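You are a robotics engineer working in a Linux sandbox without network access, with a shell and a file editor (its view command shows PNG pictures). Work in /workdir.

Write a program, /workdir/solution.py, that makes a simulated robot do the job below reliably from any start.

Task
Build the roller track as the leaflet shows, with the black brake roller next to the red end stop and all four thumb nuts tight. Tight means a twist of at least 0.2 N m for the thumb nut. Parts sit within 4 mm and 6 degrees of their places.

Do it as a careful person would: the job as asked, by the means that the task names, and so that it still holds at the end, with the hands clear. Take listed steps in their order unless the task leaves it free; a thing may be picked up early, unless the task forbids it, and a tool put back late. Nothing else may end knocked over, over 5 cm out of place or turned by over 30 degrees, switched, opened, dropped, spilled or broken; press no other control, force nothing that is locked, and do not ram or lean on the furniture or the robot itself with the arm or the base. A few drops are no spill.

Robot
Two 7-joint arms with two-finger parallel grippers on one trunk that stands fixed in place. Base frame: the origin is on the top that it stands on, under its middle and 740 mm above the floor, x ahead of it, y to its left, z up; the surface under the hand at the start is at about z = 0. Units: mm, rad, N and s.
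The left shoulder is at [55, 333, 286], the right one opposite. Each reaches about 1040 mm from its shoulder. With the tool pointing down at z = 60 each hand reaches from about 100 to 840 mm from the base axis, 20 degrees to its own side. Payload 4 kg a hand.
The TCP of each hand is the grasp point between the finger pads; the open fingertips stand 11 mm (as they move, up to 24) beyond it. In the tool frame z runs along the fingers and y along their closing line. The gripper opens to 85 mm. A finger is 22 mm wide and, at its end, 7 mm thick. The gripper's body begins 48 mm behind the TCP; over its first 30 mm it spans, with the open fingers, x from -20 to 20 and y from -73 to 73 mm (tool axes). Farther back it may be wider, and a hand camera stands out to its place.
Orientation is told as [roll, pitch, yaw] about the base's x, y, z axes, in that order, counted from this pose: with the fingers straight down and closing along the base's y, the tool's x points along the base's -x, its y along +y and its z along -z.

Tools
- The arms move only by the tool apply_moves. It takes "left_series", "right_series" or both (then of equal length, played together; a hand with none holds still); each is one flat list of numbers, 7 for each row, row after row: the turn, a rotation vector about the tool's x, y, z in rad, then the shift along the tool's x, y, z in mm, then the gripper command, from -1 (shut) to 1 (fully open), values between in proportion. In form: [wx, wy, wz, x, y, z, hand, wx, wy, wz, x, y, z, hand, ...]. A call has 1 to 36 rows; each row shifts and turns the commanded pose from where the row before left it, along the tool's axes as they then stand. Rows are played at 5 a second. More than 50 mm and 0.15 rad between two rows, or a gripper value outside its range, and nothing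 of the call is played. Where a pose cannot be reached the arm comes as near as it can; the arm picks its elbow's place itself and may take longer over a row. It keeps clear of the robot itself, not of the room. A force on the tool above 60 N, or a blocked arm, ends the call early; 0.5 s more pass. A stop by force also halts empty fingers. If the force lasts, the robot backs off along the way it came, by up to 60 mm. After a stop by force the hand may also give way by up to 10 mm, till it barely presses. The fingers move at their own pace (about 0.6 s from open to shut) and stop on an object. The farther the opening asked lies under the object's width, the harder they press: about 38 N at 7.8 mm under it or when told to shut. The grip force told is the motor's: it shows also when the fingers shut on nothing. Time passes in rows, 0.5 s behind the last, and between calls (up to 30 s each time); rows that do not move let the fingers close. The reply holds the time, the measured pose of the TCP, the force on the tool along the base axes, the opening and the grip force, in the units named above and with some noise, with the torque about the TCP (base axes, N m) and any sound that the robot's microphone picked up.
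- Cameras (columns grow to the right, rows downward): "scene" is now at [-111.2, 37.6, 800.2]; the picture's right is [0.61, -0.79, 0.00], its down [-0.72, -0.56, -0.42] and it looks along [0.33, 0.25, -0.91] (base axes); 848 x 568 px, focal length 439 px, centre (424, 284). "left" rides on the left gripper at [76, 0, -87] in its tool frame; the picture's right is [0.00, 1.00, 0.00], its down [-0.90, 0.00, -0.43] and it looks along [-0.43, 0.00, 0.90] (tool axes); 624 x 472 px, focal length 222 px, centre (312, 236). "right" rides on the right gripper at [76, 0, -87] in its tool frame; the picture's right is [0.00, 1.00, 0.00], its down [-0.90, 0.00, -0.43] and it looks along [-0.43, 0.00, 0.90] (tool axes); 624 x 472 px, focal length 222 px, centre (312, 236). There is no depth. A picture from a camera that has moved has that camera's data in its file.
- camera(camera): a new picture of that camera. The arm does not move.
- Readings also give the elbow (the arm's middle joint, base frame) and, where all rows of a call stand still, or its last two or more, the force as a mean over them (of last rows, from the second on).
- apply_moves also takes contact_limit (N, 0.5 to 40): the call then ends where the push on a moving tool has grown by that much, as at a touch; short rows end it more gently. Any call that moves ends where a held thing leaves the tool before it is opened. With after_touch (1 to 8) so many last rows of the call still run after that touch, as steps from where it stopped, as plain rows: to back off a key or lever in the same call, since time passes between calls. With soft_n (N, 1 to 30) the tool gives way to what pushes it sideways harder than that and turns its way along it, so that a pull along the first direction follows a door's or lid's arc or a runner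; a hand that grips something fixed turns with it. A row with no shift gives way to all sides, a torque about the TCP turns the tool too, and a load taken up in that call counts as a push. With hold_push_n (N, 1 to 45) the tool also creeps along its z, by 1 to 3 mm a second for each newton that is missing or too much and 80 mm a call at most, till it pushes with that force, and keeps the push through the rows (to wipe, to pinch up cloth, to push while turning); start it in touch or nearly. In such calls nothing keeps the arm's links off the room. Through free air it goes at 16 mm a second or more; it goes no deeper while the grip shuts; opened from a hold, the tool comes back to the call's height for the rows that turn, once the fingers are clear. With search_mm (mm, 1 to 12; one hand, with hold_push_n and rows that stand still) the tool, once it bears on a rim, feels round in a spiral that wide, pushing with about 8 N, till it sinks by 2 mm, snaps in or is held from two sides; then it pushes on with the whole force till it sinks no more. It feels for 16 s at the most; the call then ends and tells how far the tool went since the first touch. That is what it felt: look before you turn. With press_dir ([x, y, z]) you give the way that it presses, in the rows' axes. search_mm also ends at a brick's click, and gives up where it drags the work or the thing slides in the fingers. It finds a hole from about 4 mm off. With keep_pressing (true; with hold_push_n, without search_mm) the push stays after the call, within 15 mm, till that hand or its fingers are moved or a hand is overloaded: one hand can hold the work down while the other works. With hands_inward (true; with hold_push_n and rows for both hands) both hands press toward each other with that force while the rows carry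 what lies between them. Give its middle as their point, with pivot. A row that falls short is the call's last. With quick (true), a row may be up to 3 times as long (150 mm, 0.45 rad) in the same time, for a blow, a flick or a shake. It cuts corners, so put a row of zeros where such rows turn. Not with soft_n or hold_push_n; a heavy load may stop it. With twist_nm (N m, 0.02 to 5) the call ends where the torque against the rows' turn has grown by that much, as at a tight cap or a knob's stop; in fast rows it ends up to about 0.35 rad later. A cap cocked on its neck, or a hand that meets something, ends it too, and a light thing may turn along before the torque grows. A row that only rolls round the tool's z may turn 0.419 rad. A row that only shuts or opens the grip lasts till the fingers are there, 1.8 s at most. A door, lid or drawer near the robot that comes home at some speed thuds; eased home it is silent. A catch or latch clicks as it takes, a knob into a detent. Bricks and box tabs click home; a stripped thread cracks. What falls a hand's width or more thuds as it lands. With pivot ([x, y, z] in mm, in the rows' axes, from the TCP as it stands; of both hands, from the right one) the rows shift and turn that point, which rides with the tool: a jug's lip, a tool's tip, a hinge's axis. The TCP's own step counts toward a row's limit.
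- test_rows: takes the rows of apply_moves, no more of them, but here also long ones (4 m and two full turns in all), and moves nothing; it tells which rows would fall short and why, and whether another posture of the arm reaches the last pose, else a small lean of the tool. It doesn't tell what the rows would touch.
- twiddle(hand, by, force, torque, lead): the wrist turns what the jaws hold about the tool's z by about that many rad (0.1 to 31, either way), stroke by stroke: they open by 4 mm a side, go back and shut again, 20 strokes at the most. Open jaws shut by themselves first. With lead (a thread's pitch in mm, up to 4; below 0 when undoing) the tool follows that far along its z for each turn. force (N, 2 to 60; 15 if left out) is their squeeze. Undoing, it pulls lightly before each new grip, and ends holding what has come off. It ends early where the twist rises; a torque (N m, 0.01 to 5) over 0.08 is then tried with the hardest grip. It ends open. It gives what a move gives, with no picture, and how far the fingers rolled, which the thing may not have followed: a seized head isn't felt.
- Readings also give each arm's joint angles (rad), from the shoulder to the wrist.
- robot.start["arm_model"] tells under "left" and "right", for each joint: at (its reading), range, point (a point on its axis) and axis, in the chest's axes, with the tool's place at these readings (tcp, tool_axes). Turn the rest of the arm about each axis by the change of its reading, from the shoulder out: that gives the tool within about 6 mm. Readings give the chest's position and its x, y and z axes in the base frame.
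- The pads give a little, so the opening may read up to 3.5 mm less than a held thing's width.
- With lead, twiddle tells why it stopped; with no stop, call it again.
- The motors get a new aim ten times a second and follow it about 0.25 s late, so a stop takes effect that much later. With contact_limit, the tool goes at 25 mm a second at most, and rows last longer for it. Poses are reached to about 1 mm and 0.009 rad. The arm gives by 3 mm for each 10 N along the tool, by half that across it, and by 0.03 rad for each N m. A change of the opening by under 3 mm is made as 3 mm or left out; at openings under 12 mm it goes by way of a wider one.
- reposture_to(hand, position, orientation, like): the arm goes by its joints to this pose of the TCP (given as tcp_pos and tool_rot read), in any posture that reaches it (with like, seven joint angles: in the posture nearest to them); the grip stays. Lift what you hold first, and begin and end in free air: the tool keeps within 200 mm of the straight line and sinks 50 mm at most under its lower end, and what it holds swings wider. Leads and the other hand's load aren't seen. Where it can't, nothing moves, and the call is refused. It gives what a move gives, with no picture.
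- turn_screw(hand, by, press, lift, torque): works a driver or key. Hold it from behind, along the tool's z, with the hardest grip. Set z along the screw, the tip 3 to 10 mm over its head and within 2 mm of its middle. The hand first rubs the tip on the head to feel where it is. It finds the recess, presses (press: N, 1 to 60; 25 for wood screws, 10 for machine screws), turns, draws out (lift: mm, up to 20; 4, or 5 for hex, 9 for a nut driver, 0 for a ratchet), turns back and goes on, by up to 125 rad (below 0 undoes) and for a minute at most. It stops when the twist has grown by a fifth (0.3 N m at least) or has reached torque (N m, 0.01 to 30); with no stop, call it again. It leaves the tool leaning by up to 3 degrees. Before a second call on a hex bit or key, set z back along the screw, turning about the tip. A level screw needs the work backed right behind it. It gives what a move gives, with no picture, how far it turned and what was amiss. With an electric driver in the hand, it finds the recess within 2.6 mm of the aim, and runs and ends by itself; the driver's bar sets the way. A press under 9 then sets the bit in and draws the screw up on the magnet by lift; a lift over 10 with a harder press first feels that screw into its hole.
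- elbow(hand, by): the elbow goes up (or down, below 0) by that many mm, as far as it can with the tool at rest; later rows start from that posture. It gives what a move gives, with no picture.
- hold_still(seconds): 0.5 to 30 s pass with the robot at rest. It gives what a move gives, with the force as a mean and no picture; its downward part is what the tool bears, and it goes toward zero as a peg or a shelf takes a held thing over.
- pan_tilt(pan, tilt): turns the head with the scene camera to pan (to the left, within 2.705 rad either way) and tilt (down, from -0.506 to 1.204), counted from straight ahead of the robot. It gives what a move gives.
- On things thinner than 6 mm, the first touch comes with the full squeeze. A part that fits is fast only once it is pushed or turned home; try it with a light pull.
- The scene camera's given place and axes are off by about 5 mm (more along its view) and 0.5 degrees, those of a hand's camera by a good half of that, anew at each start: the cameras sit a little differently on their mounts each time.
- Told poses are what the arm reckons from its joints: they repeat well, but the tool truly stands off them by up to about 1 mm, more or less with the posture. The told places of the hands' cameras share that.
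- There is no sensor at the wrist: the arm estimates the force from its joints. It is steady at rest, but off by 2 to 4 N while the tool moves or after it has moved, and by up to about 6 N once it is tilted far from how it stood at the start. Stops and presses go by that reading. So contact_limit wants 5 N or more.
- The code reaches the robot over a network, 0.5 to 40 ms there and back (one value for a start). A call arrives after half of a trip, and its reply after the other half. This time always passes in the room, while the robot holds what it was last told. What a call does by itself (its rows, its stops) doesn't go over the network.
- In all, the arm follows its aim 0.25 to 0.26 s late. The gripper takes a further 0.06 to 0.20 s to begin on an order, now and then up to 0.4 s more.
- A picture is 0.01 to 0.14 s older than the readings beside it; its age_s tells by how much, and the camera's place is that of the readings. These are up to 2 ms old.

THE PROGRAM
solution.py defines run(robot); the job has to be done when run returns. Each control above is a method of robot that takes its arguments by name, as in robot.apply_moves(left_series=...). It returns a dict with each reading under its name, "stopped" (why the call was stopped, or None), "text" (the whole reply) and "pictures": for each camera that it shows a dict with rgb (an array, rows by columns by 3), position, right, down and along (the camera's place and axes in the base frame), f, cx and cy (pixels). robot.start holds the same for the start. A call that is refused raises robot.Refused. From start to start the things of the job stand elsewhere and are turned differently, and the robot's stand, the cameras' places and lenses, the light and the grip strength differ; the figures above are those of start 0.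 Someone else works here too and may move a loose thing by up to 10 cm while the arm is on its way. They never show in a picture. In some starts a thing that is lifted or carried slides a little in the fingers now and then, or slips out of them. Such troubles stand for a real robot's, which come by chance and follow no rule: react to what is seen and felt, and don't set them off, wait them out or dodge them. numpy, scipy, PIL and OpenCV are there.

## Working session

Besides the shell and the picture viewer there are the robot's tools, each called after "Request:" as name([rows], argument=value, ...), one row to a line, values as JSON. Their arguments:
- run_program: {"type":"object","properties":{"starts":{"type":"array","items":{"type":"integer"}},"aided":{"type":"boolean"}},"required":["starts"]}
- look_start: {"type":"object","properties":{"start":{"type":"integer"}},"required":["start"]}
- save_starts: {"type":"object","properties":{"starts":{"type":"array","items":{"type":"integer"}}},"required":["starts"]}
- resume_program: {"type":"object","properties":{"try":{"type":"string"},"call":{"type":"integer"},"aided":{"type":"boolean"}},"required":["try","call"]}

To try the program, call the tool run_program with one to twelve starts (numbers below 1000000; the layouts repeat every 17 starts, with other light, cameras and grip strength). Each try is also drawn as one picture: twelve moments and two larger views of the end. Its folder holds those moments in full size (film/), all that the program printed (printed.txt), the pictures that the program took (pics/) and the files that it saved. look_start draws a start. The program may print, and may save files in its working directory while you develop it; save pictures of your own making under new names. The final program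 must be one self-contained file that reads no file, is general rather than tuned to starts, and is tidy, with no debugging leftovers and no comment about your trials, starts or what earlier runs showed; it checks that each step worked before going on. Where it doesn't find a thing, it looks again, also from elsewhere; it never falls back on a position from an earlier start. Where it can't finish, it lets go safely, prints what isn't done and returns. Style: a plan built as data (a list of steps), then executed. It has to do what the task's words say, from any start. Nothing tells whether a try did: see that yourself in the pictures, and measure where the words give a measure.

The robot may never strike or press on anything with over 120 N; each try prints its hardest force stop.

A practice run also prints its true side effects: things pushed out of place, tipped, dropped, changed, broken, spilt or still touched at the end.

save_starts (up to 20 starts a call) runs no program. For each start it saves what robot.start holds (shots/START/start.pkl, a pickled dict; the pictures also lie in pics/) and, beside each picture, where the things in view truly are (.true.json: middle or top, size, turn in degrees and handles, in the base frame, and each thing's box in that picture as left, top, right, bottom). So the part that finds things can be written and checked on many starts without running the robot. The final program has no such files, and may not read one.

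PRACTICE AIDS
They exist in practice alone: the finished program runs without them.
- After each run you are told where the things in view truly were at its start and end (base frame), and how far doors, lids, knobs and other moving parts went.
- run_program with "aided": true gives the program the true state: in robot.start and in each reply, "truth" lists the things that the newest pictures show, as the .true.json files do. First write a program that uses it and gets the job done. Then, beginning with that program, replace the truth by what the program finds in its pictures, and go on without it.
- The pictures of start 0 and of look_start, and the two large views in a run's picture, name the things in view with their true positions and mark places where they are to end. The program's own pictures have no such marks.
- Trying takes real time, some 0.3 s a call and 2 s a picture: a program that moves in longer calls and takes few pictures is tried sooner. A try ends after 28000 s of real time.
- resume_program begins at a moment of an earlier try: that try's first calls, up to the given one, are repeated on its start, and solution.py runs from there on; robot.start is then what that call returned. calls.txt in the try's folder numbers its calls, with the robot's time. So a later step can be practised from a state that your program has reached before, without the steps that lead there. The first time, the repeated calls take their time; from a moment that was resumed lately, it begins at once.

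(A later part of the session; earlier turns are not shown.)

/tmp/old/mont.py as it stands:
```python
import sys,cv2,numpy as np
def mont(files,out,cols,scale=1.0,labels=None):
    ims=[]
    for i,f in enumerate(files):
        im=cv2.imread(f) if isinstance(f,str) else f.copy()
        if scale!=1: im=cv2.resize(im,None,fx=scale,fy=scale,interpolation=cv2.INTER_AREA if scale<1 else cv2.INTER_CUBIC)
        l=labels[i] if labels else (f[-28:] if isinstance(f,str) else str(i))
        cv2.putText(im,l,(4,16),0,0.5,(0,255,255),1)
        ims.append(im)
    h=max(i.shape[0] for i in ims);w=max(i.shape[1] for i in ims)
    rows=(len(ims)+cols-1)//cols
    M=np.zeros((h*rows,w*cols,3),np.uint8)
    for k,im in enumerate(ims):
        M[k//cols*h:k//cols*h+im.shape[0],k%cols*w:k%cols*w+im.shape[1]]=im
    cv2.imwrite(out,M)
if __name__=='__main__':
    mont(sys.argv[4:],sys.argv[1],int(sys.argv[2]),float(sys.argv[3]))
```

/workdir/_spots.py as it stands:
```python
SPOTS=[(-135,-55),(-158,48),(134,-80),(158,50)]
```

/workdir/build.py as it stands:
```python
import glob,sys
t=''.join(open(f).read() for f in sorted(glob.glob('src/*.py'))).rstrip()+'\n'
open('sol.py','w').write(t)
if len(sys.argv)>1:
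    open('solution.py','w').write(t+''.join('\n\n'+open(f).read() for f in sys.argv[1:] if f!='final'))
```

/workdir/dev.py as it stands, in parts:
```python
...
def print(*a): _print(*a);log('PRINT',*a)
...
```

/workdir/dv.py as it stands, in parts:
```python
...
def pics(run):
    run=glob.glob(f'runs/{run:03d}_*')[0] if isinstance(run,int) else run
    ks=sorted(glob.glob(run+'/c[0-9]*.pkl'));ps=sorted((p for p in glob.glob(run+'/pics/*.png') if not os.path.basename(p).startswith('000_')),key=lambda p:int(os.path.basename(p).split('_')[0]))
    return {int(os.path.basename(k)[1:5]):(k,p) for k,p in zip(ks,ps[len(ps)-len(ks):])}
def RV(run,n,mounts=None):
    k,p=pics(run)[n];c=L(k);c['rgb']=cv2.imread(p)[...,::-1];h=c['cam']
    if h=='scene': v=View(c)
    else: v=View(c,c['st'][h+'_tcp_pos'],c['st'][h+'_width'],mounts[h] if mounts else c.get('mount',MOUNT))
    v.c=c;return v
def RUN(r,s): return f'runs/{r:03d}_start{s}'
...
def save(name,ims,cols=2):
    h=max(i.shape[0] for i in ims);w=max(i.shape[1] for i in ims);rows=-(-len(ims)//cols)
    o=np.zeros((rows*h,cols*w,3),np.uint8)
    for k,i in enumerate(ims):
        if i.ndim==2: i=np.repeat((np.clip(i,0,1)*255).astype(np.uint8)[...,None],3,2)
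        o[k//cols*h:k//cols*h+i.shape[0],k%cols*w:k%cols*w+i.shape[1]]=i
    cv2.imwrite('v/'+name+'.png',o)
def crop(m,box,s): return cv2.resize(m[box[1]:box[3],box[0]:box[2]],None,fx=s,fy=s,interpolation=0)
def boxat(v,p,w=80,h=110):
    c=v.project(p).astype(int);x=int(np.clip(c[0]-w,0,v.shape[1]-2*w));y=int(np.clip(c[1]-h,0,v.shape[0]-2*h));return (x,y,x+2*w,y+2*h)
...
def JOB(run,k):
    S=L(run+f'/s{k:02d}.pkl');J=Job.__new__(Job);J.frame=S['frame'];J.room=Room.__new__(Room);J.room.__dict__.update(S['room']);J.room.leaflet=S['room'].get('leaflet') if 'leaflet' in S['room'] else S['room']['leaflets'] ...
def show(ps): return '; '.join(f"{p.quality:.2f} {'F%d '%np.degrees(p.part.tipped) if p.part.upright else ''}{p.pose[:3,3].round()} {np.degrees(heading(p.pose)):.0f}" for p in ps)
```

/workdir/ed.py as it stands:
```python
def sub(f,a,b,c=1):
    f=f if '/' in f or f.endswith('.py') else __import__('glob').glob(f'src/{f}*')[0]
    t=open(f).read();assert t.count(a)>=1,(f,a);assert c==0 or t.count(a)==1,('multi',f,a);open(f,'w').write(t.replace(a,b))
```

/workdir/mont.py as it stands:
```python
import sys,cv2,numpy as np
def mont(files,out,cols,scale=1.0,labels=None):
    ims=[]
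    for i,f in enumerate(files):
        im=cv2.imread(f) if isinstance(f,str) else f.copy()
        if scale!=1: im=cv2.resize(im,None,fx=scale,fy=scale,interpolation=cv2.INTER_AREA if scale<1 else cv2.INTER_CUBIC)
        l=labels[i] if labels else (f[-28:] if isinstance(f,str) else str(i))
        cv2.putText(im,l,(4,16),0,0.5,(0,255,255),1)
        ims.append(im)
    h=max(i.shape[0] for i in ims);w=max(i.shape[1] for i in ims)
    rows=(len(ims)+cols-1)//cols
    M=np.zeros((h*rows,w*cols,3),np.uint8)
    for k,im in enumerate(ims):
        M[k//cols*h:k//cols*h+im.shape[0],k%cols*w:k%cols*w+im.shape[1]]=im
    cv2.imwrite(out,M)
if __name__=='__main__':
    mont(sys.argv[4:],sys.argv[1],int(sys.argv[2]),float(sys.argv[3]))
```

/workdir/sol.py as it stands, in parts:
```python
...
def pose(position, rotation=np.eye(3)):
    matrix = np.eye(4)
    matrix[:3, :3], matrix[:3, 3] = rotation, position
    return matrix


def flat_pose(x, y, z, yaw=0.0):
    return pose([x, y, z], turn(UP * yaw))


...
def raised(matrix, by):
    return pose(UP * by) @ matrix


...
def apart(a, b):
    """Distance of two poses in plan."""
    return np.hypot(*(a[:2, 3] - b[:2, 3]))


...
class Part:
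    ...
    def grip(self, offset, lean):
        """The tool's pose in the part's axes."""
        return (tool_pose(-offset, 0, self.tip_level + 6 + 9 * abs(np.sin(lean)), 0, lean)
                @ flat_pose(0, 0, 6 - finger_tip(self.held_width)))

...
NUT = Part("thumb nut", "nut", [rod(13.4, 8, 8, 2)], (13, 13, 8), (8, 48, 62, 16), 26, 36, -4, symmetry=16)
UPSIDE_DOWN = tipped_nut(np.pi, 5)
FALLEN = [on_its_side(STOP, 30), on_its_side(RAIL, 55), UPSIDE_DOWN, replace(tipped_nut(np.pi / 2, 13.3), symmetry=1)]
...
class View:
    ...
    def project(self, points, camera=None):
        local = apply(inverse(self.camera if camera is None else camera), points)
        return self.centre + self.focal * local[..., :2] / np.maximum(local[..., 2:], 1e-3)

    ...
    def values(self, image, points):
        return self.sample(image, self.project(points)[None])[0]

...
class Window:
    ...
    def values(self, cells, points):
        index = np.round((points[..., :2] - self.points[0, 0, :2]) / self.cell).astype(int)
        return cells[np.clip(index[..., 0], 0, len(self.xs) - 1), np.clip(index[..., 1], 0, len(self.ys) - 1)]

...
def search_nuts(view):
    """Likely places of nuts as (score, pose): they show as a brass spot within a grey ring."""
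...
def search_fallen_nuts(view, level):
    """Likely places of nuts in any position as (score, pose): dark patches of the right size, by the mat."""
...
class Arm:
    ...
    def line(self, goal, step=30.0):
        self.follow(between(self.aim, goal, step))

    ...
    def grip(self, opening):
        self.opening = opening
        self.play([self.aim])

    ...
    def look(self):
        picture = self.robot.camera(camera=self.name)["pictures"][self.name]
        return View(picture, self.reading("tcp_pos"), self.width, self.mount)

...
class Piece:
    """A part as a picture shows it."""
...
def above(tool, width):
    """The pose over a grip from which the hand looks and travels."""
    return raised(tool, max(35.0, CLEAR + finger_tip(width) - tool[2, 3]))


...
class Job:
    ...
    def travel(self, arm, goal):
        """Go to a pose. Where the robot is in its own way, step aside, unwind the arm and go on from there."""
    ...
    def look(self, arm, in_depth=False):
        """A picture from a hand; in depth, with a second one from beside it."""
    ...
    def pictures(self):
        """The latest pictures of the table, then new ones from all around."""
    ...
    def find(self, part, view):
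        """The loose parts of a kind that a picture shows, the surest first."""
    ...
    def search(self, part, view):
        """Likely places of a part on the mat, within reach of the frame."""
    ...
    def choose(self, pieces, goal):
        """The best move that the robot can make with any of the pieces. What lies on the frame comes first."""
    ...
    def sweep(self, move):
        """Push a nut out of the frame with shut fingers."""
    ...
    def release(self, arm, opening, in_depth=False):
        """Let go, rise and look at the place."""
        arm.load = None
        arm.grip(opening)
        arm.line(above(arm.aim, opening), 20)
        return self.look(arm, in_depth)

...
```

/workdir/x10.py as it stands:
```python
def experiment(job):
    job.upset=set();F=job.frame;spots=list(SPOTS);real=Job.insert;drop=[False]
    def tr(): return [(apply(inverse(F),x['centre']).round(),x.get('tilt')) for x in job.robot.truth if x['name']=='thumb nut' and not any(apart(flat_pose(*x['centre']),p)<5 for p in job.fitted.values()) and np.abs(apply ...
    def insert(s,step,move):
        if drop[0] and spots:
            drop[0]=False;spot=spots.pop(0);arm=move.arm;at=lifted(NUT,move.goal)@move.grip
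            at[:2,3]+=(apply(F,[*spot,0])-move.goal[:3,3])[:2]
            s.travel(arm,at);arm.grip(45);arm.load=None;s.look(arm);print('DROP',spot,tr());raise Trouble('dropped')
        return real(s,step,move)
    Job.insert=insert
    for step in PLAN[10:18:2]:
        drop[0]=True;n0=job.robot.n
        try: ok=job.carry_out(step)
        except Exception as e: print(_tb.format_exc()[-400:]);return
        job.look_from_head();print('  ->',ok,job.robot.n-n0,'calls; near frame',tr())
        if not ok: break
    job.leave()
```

```bash
cd /workdir; f=runs/048_start45/log.txt; grep -n "==\|PRINT\|find\|choose\|pic" $f | cut -c1-220 | sed -n 1,140p
```

```text
1:   [1 pic left]
2:== 10 fit thumb nut 1 call 1 t=0 cpu=0
3:   find thumb nut 0.83 [  61.5 -101.5    7.9    0.3    0. ] err [-1.5 -0.5 -0.1] .
4:   choose  left -1.01 [  61.5 -101.5    7.9  157.8   -0. ] lean -0.2 off -4 relay False sweep False
6:   [4 pic left]
7:   find thumb nut 0.82 [  70.7 -208.1    8.    -0.3    0. ] err [-0.3 -0.1 -0. ]; 0.76 [  62.9 -101.4    8.     0.1    0. ] err [-0.1 -0.4  0. ] .
8:   choose  left -0.99 [  62.9 -101.4    8.   157.6   -0. ] lean -0.2 off -4 relay False sweep False
12:   [9 pic left]
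16:   [12 pic left]
17:PRINT DROP (-135, -55) [(array([-192.,   88.,   14.]), 69)]
18:PRINT fit thumb nut 1: dropped
21:   [15 pic left]
22:   find thumb nut 0.81 [397.2 252.3   8.   -0.1  -0. ] err [0.2 0.3 0. ] .
23:   choose  left -6.30 [ 397.2  252.3    8.  -135.1    0. ] lean -0.2 off -4 relay False sweep False
25:   [18 pic left]
27:   [20 pic left]
29:   find thumb nut 0.87 [396.7 252.3   8.    0.    0. ] err [-0.3  0.3  0. ] .
30:   choose  left -1.61 [ 396.7  252.3    8.  -135.    -0. ] lean -0.2 off -4 relay False sweep False
34:   [26 pic left]
37:   [28 pic left]
46:   [35 pic left]
48:   [36 pic scene]
49:PRINT   -> True 35 calls; near frame []
50:== 12 fit thumb nut 2 call 36 t=245.8 cpu=3
51:   find thumb nut  .
52:   find thumb nut  .
53:   find thumb nut  .
54:   find thumb nut  .
55:   find thumb nut  .
56:   find thumb nut 0.82 [  70.7 -208.1    8.    -0.3    0. ] err [-0.3 -0.1 -0. ] .
57:   choose  left -0.79 [  70.7 -208.1    8.  -135.3   -0. ] lean -0.4 off -7 relay False sweep False
59:   [39 pic left]
61:   [41 pic left]
63:   find thumb nut 0.90 [ 158.1 -234.7    8.2   -0.1    0. ] err [ 1.1 -0.7  0.2]; 0.88 [  71.3 -207.9    8.     0.1    0. ] err [ 0.3  0.1 -0. ]; 0.85 [ 185.6 -290.     8.4   -0.1   -0. ] err [ 0.6 -0.   0.4] .
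64:   choose  left -1.21 [  71.3 -207.9    8.  -134.9   -0. ] lean -0.4 off -7 relay False sweep False
68:   [47 pic left]
72:   [50 pic left]
73:PRINT DROP (-158, 48) [(array([-159.,  -43.,   21.]), 77)]
74:PRINT fit thumb nut 2: dropped
77:   [53 pic left]
78:   find thumb nut  .
79:   find thumb nut  .
80:   find thumb nut 0.90 [ 158.1 -234.7    8.2   -0.1    0. ] err [ 1.1 -0.7  0.2]; 0.85 [ 185.6 -290.     8.4   -0.1   -0. ] err [ 0.6 -0.   0.4] .
81:   choose  left -1.17 [ 158.1 -234.7    8.2 -135.1   -0. ] lean -0.2 off -4 relay False sweep False
83:   [56 pic left]
85:   [58 pic left]
87:   find thumb nut 0.87 [ 157.7 -234.2    8.1    0.3    0. ] err [ 0.7 -0.2  0.1]; 0.86 [ 185.3 -289.6    8.1    0.1    0. ] err [0.3 0.4 0.1] .
88:   choose  left -1.33 [ 157.7 -234.2    8.1 -134.7   -0. ] lean -0.2 off -4 relay False sweep False
92:   [64 pic left]
95:   [66 pic left]
103:   [72 pic left]
105:   [73 pic scene]
106:PRINT   -> True 37 calls; near frame [(array([-158.,  -40.,   21.]), 90)]
107:== 14 fit thumb nut 3 call 73 t=287.7 cpu=7
108:   find thumb nut  .
109:   find thumb nut  .
110:   find thumb nut 0.86 [ 185.3 -289.6    8.1    0.1    0. ] err [0.3 0.4 0.1] .
111:   choose  left -1.14 [ 185.3 -289.6    8.1 -157.4   -0. ] lean -0.2 off -4 relay False sweep False
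113:   [76 pic left]
115:   [78 pic left]
117:   find thumb nut 0.87 [ 185.5 -289.7    8.5    0.1    0. ] err [0.5 0.3 0.5] .
118:   choose  left -1.47 [ 185.5 -289.7    8.5 -157.4   -0. ] lean -0.2 off -4 relay False sweep False
122:   [84 pic left]
126:   [87 pic left]
127:PRINT DROP (134, -80) [(array([-158.,  -40.,   21.]), 90)]
128:PRINT fit thumb nut 3: dropped
131:   [90 pic left]
132:   find thumb nut  .
133:   find thumb nut 0.50 FALLEN90 [ 70.  -32.4  13.3 145.5   0. ] err [20.   5.6  5.3] .
134:   choose none
135:   find thumb nut  .
136:   find thumb nut  .
137:   find thumb nut  .
138:   find thumb nut  .
139:   find thumb nut  .
140:   [91 pic scene]
141:   find thumb nut  .
143:   [93 pic left]
144:   find thumb nut  .
146:   [95 pic left]
147:   find thumb nut  .
149:   [97 pic left]
150:   find thumb nut  .
152:   [99 pic left]
153:   find thumb nut  .
155:   [101 pic left]
156:   find thumb nut  .
158:   [103 pic left]
159:   find thumb nut  .
161:   [105 pic left]
162:   find thumb nut  .
164:   [107 pic left]
165:   find thumb nut  .
168:   [110 pic right]
169:   find thumb nut  .
172:   [113 pic left]
173:   find thumb nut  .
175:   [115 pic left]
176:   find thumb nut  .
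177:PRINT fit thumb nut 3: no thumb nut found within reach
180:   [118 pic left]
181:   find thumb nut  .
182:   find thumb nut  .
183:   find thumb nut  .
184:   find thumb nut  .
185:   find thumb nut  .
186:   find thumb nut  .
187:   find thumb nut  .
188:   [119 pic scene]
189:   find thumb nut  .
191:   [121 pic left]
192:   find thumb nut  .
194:   [123 pic left]
195:   find thumb nut  .
197:   [125 pic left]
198:   find thumb nut  .
200:   [127 pic left]
201:   find thumb nut  .
203:   [129 pic left]
204:   find thumb nut  .
206:   [131 pic left]
207:   find thumb nut  .
209:   [133 pic left]
210:   find thumb nut  .
212:   [135 pic left]
213:   find thumb nut  .
216:   [138 pic right]
217:   find thumb nut  .
220:   [141 pic left]
221:   find thumb nut  .
223:   [143 pic left]
224:   find thumb nut  .
225:PRINT fit thumb nut 3: no thumb nut found within reach
228:   [146 pic left]
229:   find thumb nut  .
230:   find thumb nut  .
231:   find thumb nut  .
232:   find thumb nut  .
233:   find thumb nut  .
234:   find thumb nut  .
```

View /workdir/runs/048_start45/film.png

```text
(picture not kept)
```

```bash
cd /workdir; cat > _t.py <<'E'
from dv import *
run=RUN(48,45);J=JOB(run,14);J.upset={NUT};P=np.array([265,229,21.])
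ims=[]
for n in pics(run):
    if n<50 or n>120: continue
    v=RV(run,n)
    q=v.project(P)
    if not(10<q[0]<v.shape[1]-10 and 10<q[1]<v.shape[0]-10) or v.values(v.free,P[None])[0]<.9: continue
    d=np.linalg.norm(v.camera[:3,3]-P)
    pl=[(round(float(s),2),apart(p,pose(P)).round()) for s,p in search_fallen_nuts(v,13.3) if apart(p,pose(P))<30]
    print(n,d.round(),v.camera[:3,3].round(),pl,[(round(float(s),2)) for s,p in J.search(FALLEN[3],v) if apart(p,pose(P))<30])
    b=boxat(v,P,50,50);ims+=[crop(v.rgb[...,::-1].astype(np.uint8),b,3),crop(v.dark,b,3)]
save('a',ims[:20],4)
E
python3 _t.py
```

```text
50 226.0 [399. 123. 169.] [] []
53 251.0 [399. 123. 205.] [] []
66 240.0 [428. 169. 187.] [] []
72 256.0 [442. 154. 189.] [] []
73 887.0 [-101.   10.  799.] [] []
91 887.0 [-101.   10.  799.] [(0.47, np.float64(4.0))] []
97 360.0 [261.   9. 305.] [] []
101 338.0 [333. 444. 274.] [(0.52, np.float64(4.0))] [0.52]
107 452.0 [395. 580. 273.] [(0.36, np.float64(10.0))] [0.36]
110 972.0 [ 317. -709.  269.] [] []
119 887.0 [-101.   10.  799.] [] []
```

View /workdir/v/a.png

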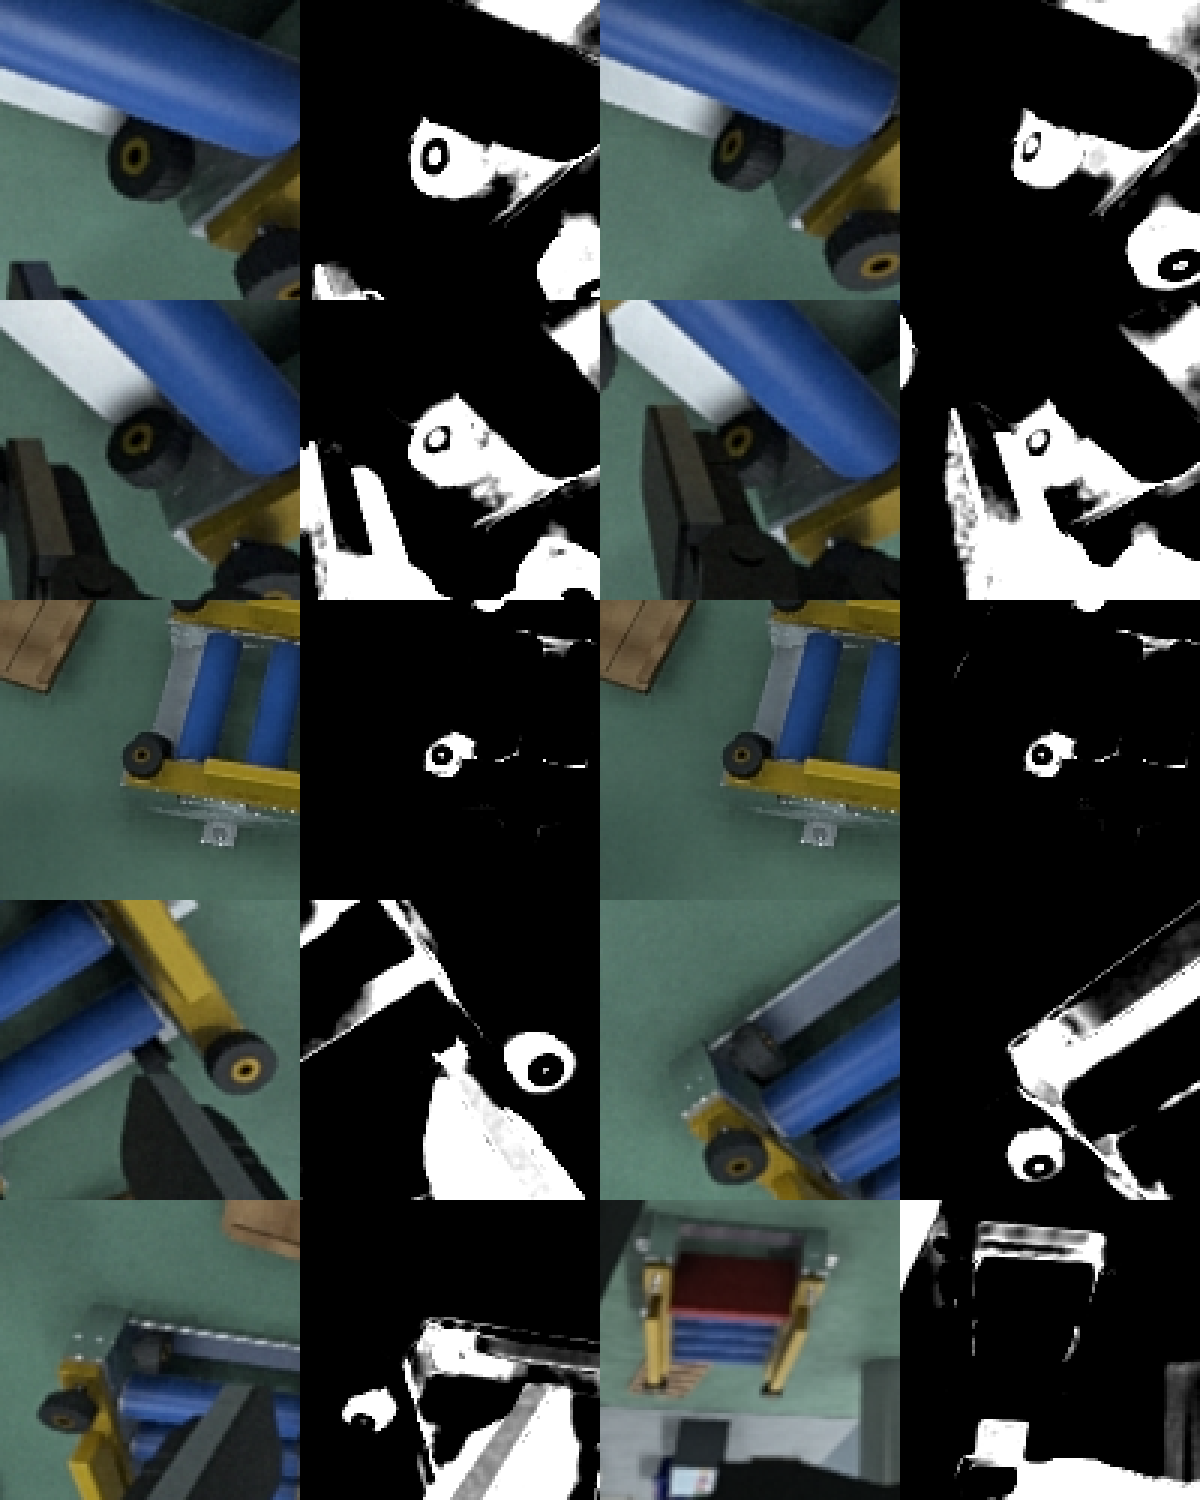

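```bash
cd /workdir; ls runs | wc -l; for d in runs/0{1,2,3,4}*; do [ -f $d/printed.txt ] || continue; n=$(grep -c "" $d/printed.txt); if [ $n -gt 1 ]; then echo "$d: $(head -3 $d/printed.txt | cut -c1-130 | tr '\n' '|')"; fi; done | grep -v "042_\|043_\|044_\|045_\|046_\|047_\|048_" | tail -50
```

```text
104
runs/013_start12: tighten thumb nut 3: the fingers did not get the nut|tighten thumb nut 3: the fingers did not get the nut|tighten thumb nut 3: stopped in row 24 (left hand): the held thing left the tool; the commanded pose is now the measured one|
runs/013_start14: fit track roller 3: the fingers came down on something|fit track roller 4: out of reach|fit track roller 4: out of reach|
runs/013_start15: fit track roller 3: the fingers came down on something|fit track roller 3: the fingers came down on something|fit track roller 3: the track roller is not in its seat|
runs/013_start2: fit thumb nut 1: stopped in row 5 (right hand): the held thing left the tool; the commanded pose is now the measured one|tighten thumb nut 1: stopped in row 27 (left hand): the held thing left the tool; the commanded pose is now the measured one|tighten thumb nut 1: stopped in row 31 (left hand): the held thing left the tool; the commanded pose is now the measured one|
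runs/013_start3: fit track roller 3: the fingers came down on something|fit guide rail 1: the guide rail is not in its seat|fit guide rail 1: the guide rail did not go into its seat|
runs/013_start4: fit thumb nut 1: stopped in row 12 (left hand): the held thing left the tool; the commanded pose is now the measured one|The track is built.|
runs/013_start5: fit track roller 3: the fingers came down on something|fit thumb nut 3: out of reach|check the track: not confirmed: fit guide rail 1|
runs/013_start7: fit track roller 3: the fingers came down on something|fit thumb nut 1: the thumb nut is not in its seat|fit thumb nut 1: the fingers came down on something|
runs/013_start8: fit track roller 3: the fingers came down on something|fit the end stop: stopped in row 5 (left hand): the held thing left the tool; the commanded pose is now the measured one|fit guide rail 2: the guide rail did not go into its seat|
runs/013_start9: fit track roller 4: the fingers came down on something|fit guide rail 1: the guide rail did not go into its seat|The track is built.|
runs/015_start10: tighten thumb nut 2: the fingers did not get the nut|tighten thumb nut 2: the nut is not tight|tighten thumb nut 2: stopped in row 7 (right hand): the held thing left the tool; the commanded pose is now the measured one|
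runs/015_start11: fit thumb nut 2: the fingers did not get the thumb nut|tighten thumb nut 4: the fingers did not get the nut|check the track: not confirmed: fit the end stop|
runs/015_start14: fit guide rail 1: the guide rail is not in its seat|fit guide rail 1: the guide rail is not in its seat|fit guide rail 1: the fingers did not get the guide rail|
runs/015_start15: fit track roller 3: the fingers came down on something|tighten thumb nut 1: the fingers did not get the nut|tighten thumb nut 1: the fingers did not get the nut|
runs/015_start16: tighten thumb nut 1: the fingers did not get the nut|tighten thumb nut 3: the fingers did not get the nut|tighten thumb nut 4: the fingers did not get the nut|
runs/015_start19: fit track roller 3: the fingers came down on something|fit guide rail 1: the guide rail is not in its seat|fit guide rail 1: the fingers did not get the guide rail|
runs/015_start20: fit track roller 3: the fingers came down on something|fit guide rail 1: the guide rail is not in its seat|fit guide rail 1: the fingers did not get the guide rail|
runs/015_start25: tighten thumb nut 1: the fingers did not get the nut|tighten thumb nut 1: the fingers did not get the nut|tighten thumb nut 1: the nut is not tight|
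runs/015_start29: tighten thumb nut 2: the fingers did not get the nut|tighten thumb nut 3: the fingers did not get the nut|tighten thumb nut 3: the fingers did not get the nut|
runs/015_start6: fit track roller 3: the fingers came down on something|fit guide rail 1: stopped in row 5 (left hand): the held thing left the tool; the commanded pose is now the measured one|fit thumb nut 1: stopped in row 11 (left hand): the held thing left the tool; the commanded pose is now the measured one|
runs/017_start11: r)|         ~~~~^^^|  File "solution.py", line 1697, in _run|
runs/019_start16: Traceback (most recent call last):|  File "solution.py", line 1742, in run|    try: _run(r)|
runs/020_start16: ^^^|  File "solution.py", line 1793, in experiment|    tip(211,-396,-.24-np.pi/2,[flat])|
runs/021_start16: line 1750, in run|    try: _run(r)|         ~~~~^^^|
runs/022_start16: fit thumb nut 2: out of reach|fit thumb nut 2: out of reach|fit thumb nut 2: out of reach|
runs/025_start16: fit guide rail 1: the guide rail is not in its seat|fit guide rail 1: the guide rail is not in its seat|fit guide rail 2: no guide rail found within reach|
runs/026_start16: fit guide rail 1: out of reach|fit guide rail 1: out of reach|fit guide rail 1: out of reach|
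runs/027_start16: fit guide rail 1: the fingers came down on something|fit guide rail 2: row 27 steps farther than a row can; nothing moved|fit guide rail 2: row 1 steps farther than a row can; nothing moved|
runs/029_start17: fit guide rail 1: the fingers did not get the guide rail|fit guide rail 1: the guide rail is not in its seat|
runs/029_start21: check the track: not confirmed: fit thumb nut 1|Not done: check the track|
runs/029_start22: tighten thumb nut 2: the fingers did not get the nut|tighten thumb nut 2: the nut is not tight|check the track: not confirmed: fit thumb nut 1, fit thumb nut 2|
runs/029_start24: fit guide rail 1: the guide rail is not in its seat|check the track: not confirmed: fit thumb nut 2|Not done: check the track|
runs/029_start26: fit guide rail 2: the guide rail is not in its seat|tighten thumb nut 2: the fingers did not get the nut|tighten thumb nut 2: the fingers did not get the nut|
runs/029_start36: tighten thumb nut 1: the fingers did not get the nut|tighten thumb nut 1: the fingers did not get the nut|tighten thumb nut 2: the fingers did not get the nut|
runs/029_start48: fit guide rail 2: stopped in row 4 (right hand): the held thing left the tool; the commanded pose is now the measured one|tighten thumb nut 4: the fingers did not get the nut|The track is built.|
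runs/032_start17: check the track: not confirmed: fit thumb nut 1|Not done: check the track|
runs/032_start22: fit thumb nut 4: the fingers did not get the thumb nut|The track is built.|
runs/032_start23: fit guide rail 1: the guide rail is not in its seat|The track is built.|
runs/035_start27: tighten thumb nut 4: the fingers did not get the nut|The track is built.|
runs/035_start52: fit guide rail 1: the fingers came down on something|The track is built.|
runs/035_start55: fit thumb nut 2: the fingers did not get the thumb nut|The track is built.|
runs/035_start59: fit guide rail 1: the guide rail is not in its seat|The track is built.|
runs/035_start62: fit thumb nut 3: the fingers did not get the thumb nut|The track is built.|
runs/036_start27: {'left_tcp_pos': [380.4, -77.9, 77.4], 'left_tool_rot': [0.006, 0.007, -2.611], 'left_contact_force': [11.8, 4.2, -1.9], 'left_tor|[380.2, -78.2, 77.4] [11.7, 3.9, -1.6] [-0.09, -0.26, -0.52] [1.48, 0.96, 1.052, 1.592, -0.894, 1.127, -0.737] [100.1, -16.0, 523.|[380.2, -78.2, 77.4] [11.7, 3.9, -1.6] [-0.11, -0.27, -0.53] [1.482, 0.96, 1.052, 1.592, -0.894, 1.127, -0.737] [100.1, -16.0, 523|
runs/037_start40: fit thumb nut 3: the fingers did not get the thumb nut|The track is built.|
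runs/037_start49: fit thumb nut 3: stopped in row 10 (right hand): the held thing left the tool; the commanded pose is now the measured one|The track is built.|
runs/037_start53: fit thumb nut 3: stopped in row 8 (left hand): the held thing left the tool; the commanded pose is now the measured one|The track is built.|
runs/041_start38: fit thumb nut 1: stopped in row 13 (left hand): the held thing left the tool; the commanded pose is now the measured one|The track is built.|
runs/041_start45: fit thumb nut 2: stopped in row 6 (left hand): the held thing left the tool; the commanded pose is now the measured one|fit thumb nut 2: stopped in row 13 (left hand): the held thing left the tool; the commanded pose is now the measured one|fit thumb nut 4: no thumb nut found within reach|
runs/041_start51: fit guide rail 1: the guide rail did not go into its seat|The track is built.|
```

```bash
cd /workdir; python3 - <<'E'
from ed import sub
sub('60','''            places = search_nuts(view) if part is NUT else search_fallen_nuts(view, part.levels[0])
''','''            places = search_nuts(view) + (search_fallen_nuts(view, part.levels[0]) if part.tipped else [])
''')
E
python3 build.py; cat > _t.py <<'E'
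from dv import *
run=RUN(48,45);J=JOB(run,14);J.upset={NUT};P=np.array([265,229,21.])
for n in pics(run):
    if n<50 or n>120: continue
    v=RV(run,n)
    q=v.project(P)
    if not(10<q[0]<v.shape[1]-10 and 10<q[1]<v.shape[0]-10) or v.values(v.free,P[None])[0]<.9: continue
    f=J.find(NUT,v)
    print(n,show(f),' || ',show([p for k in v.found for p in v.found[k] if apart(p.pose,pose(P))<30]))
E
python3 _t.py; cat t14.py t15.py
```

```text
50   ||  
53 0.46 F90 [263. 234.  13.] -2  ||  0.00 F180 [256. 240.   5.] 12; 0.46 F90 [263. 234.  13.] -2; 0.00 [272. 233.   8.] 0
66   ||  
72   ||  
73   ||  
91   ||  
97   ||  
101   ||  0.24 F180 [268. 248.  46.] 19; 0.29 F90 [277. 255.  54.] -93
107   ||  0.38 F90 [266. 222.  16.] 28; 0.08 [265. 216.   8.] -0
110   ||  
119   ||  
from dv import *
import sys
ims=[]
for run,k,ns in (('runs/041_start45',16,None),('runs/042_start45',16,None)):
    J=JOB('runs/041_start45',k);J.upset={NUT};F=J.frame
    for n in list(pics(run)):
        if run[5:8]=='041' and not 262<n<490: continue
        v=RV(run,n);t=[x for x in v.c['truth'] if x['name']=='thumb nut' and 10<x['centre'][2]<40]
        if not t: continue
        p=np.array(t[0]['centre']);vis=v.values(v.free,p+rod(12,0,0,2)).mean()
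        if vis<.6: continue
        c=[(s,g) for s,g in search_fallen_nuts(v,5) if np.linalg.norm(v.project(g[:3,3])-v.project(p))<15]
        f=J.find(NUT,v)
        print(run[5:8],n,'vis %.1f d %.0f'%(vis,np.linalg.norm(v.camera[:3,3]-p)),[round(float(s),2) for s,g in c],[show([J.measure(UPSIDE_DOWN,v,g,s)]) for s,g in c],'|',show(f))
        ims.append(draw(v,[(x.part.solids,x.pose) for x in f],boxat(v,p,50,45),3))
save('a',ims,6)
from dv import *
from multiprocessing import Pool
def one(run):
    o=[];P=pics(run);tot=0
    ks=[k for k in range(10,19) if os.path.exists(run+f'/s{k:02d}.pkl')];calls=[L(run+f'/s{k:02d}.pkl')['call'] for k in ks]
    for n in P:
        if n<calls[0]: continue
        k=[k for k,c in zip(ks,calls) if c<=n][-1]
        if k%2: continue
        J=JOB(run,min(k+1,ks[-1]));J.upset={NUT};v=RV(run,n);tot+=1
        if v.c.get('load'): continue
        T=[np.array(x['centre']) for x in v.c['truth'] or [] if x['name']=='thumb nut']
        for f in J.find(NUT,v):
            if min([np.hypot(*(t-f.pose[:3,3])[:2]) for t in T]+[99])>15: o.append((run[5:],n,show([f]),apply(inverse(J.frame),f.pose[:3,3]).round(),J.in_pocket(f.part,f.pose)))
    return o,tot
if __name__=='__main__':
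    R=Pool(2).map(one,sorted(glob.glob('runs/03[57]_*')+glob.glob('runs/041_*')))
    print(sum(r[1] for r in R))
    for r in R:
        for x in r[0]: print(*x)
```

```bash
cd /workdir; python3 - <<'E'
from ed import sub
sub('60','''    def pictures(self):
        """The latest pictures of the table, then new ones from all around."""
''','''    def pictures(self, part):
        """The latest pictures of the table, then new ones from all around.

        A nut is hard to see in the shade between the ends of the bars, so at last these are swept out."""
''')
sub('60','''            if view is not None:
                yield view

    def built''','''            if view is not None:
                yield view
        for x, y in product((-155, 155), (-48, 0, 48)) if part is NUT else ():
            move = self.choose([Piece(UPSIDE_DOWN, self.frame @ flat_pose(x, y, 13), 0)], None)
            if move is not None:
                yield self.sweep(move)

    def built''')
sub('60','''        pictures, fresh = self.pictures(), None
        for _ in range(30):''','''        pictures, fresh = self.pictures(part), None
        for _ in range(40):''')
sub('60','''        """Push a nut out of the frame with shut fingers."""
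        arm, start = move.arm, move.lying @ move.grip
        arm.grip(0)
''','''        """Push a nut out of the frame with shut fingers, and look."""
        arm, start = move.arm, move.lying @ move.grip
        self.travel(arm, above(start, 0))
        arm.grip(0)
''')
sub('60','''        arm.line(raised(arm.aim, 65))
        self.release(arm, move.part.opening)''','''        arm.line(raised(arm.aim, 65))
        return self.release(arm, move.part.opening)''')
E
python3 build.py; time python3 t15.py; python3 res.py 41 45 10 x10.py _spots.py; grep -n "== 14" runs/048_start45/log.txt; head -5 runs/048_start45/calls.txt; grep -c "" runs/048_start45/calls.txt
```

```text
607
041_start45 580 0.50 F90 [338. -81.  53.] 72 [152.  33.  53.] False
resume at call 171
107:== 14 fit thumb nut 3 call 73 t=287.7 cpu=7
1 3.2 s apply_moves
2 5.1 s apply_moves
3 5.2 s camera
4 8.1 s apply_moves
5 8.1 s camera
403
real	1m47.252s
user	3m12.707s
sys	0m1.093s
```

Request:
resume_program(try="041_start45", call=171, aided=true)

```text
start 45: the program ran to its end; ended at 1232 s after 715 calls; force stops 0; side effects: none; picture: runs/049_start45/film.png
truly, at the start (base frame, mm): track roller middle [382.0, 505.0, 22.0], turned 80.0 degrees; track roller middle [375.0, 463.0, 22.0], turned 80.0 degrees; track roller middle [360.0, 378.0, 22.0], turned 80.0 degrees; track roller middle [353.0, 336.0, 22.0], turned 80.0 degrees; brake roller middle [368.0, 426.0, 22.0], turned 80.0 degrees; end stop middle [393.0, -277.0, 26.0], turned -87.0 degrees; guide rail middle [345.0, -145.0, 16.0], turned -5.0 degrees; guide rail middle [379.0, -211.0, 16.0], turned 2.0 degrees; thumb nut middle [63.0, -101.0, 8.0], turned -158.0 degrees; thumb nut middle [71.0, -208.0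, 8.0], turned -167.0 degrees; thumb nut middle [157.0, -234.0, 8.0], turned 103.0 degrees; thumb nut middle [185.0, -290.0, 8.0], turned -103.0 degrees; roller rest middle [368.0, 423.0, 6.0], turned -100.0 degrees; leaflet middle [592.0, 201.0, 133.0], turned -88.0 degrees; yellow route label middle [266.0, 756.0, 75.0], turned -90.0 degrees
truly, at the end (base frame, mm): track roller middle [304.0, 95.0, 30.0], turned 90.0 degrees; track roller middle [306.0, 45.0, 30.0], turned 90.0 degrees; track roller middle [306.0, 145.0, 30.0], turned 90.0 degrees; track roller middle [306.0, 195.0, 30.0], turned 90.0 degrees; brake roller middle [305.0, -5.0, 30.0], turned 90.0 degrees; end stop middle [305.0, -45.0, 40.0], turned -90.0 degrees; guide rail middle [237.0, 70.0, 56.0], turned -90.0 degrees; guide rail middle [373.0, 70.0, 56.0], turned 90.0 degrees; thumb nut middle [237.0, 222.0, 62.0], turned -22.0 degrees; thumb nut middle [237.0, -82.0, 62.0], turned -44.0 degrees; thumb nut middle [346.0, 304.0, 8.0], turned 179.0 degrees; thumb nut middle [373.0, 222.0, 62.0], turned 146.0 degrees; purple route label middle [266.0, 817.0, 75.0], turned -90.0 degrees; narrow label roll middle [405.0, -605.0, 37.0], turned 0.0 degrees; print head middle [305.0, -605.0, 19.0], turned -90.0 degrees; platen roller middle [229.0, -603.0, 17.0], turned 0.0 degrees
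DROP (-135, -55) [(array([-221.,  -30.,   15.]), 99)]
fit thumb nut 1: dropped
  -> True 97 calls; near frame []
DROP (-158, 48) [(array([-181.,   45.,   16.]), 141)]
fit thumb nut 2: dropped
  -> True 58 calls; near frame [(array([-233.,   41.,    8.]), 180)]
DROP (134, -80) [(array([-233.,   41.,    8.]), 180)]
fit thumb nut 3: dropped
  -> True 42 calls; near frame [(array([-233.,   41.,    8.]), 180)]
fit thumb nut 4: no thumb nut found within reach
fit thumb nut 4: no thumb nut found within reach
fit thumb nut 4: no thumb nut found within reach
fit thumb nut 4: no thumb nut found within reach
fit thumb nut 4: no thumb nut found within reach
fit thumb nut 4: no thumb nut found within reach
  -> False 516 calls; near frame [(array([-233.,   41.,    8.]), 180)]
```

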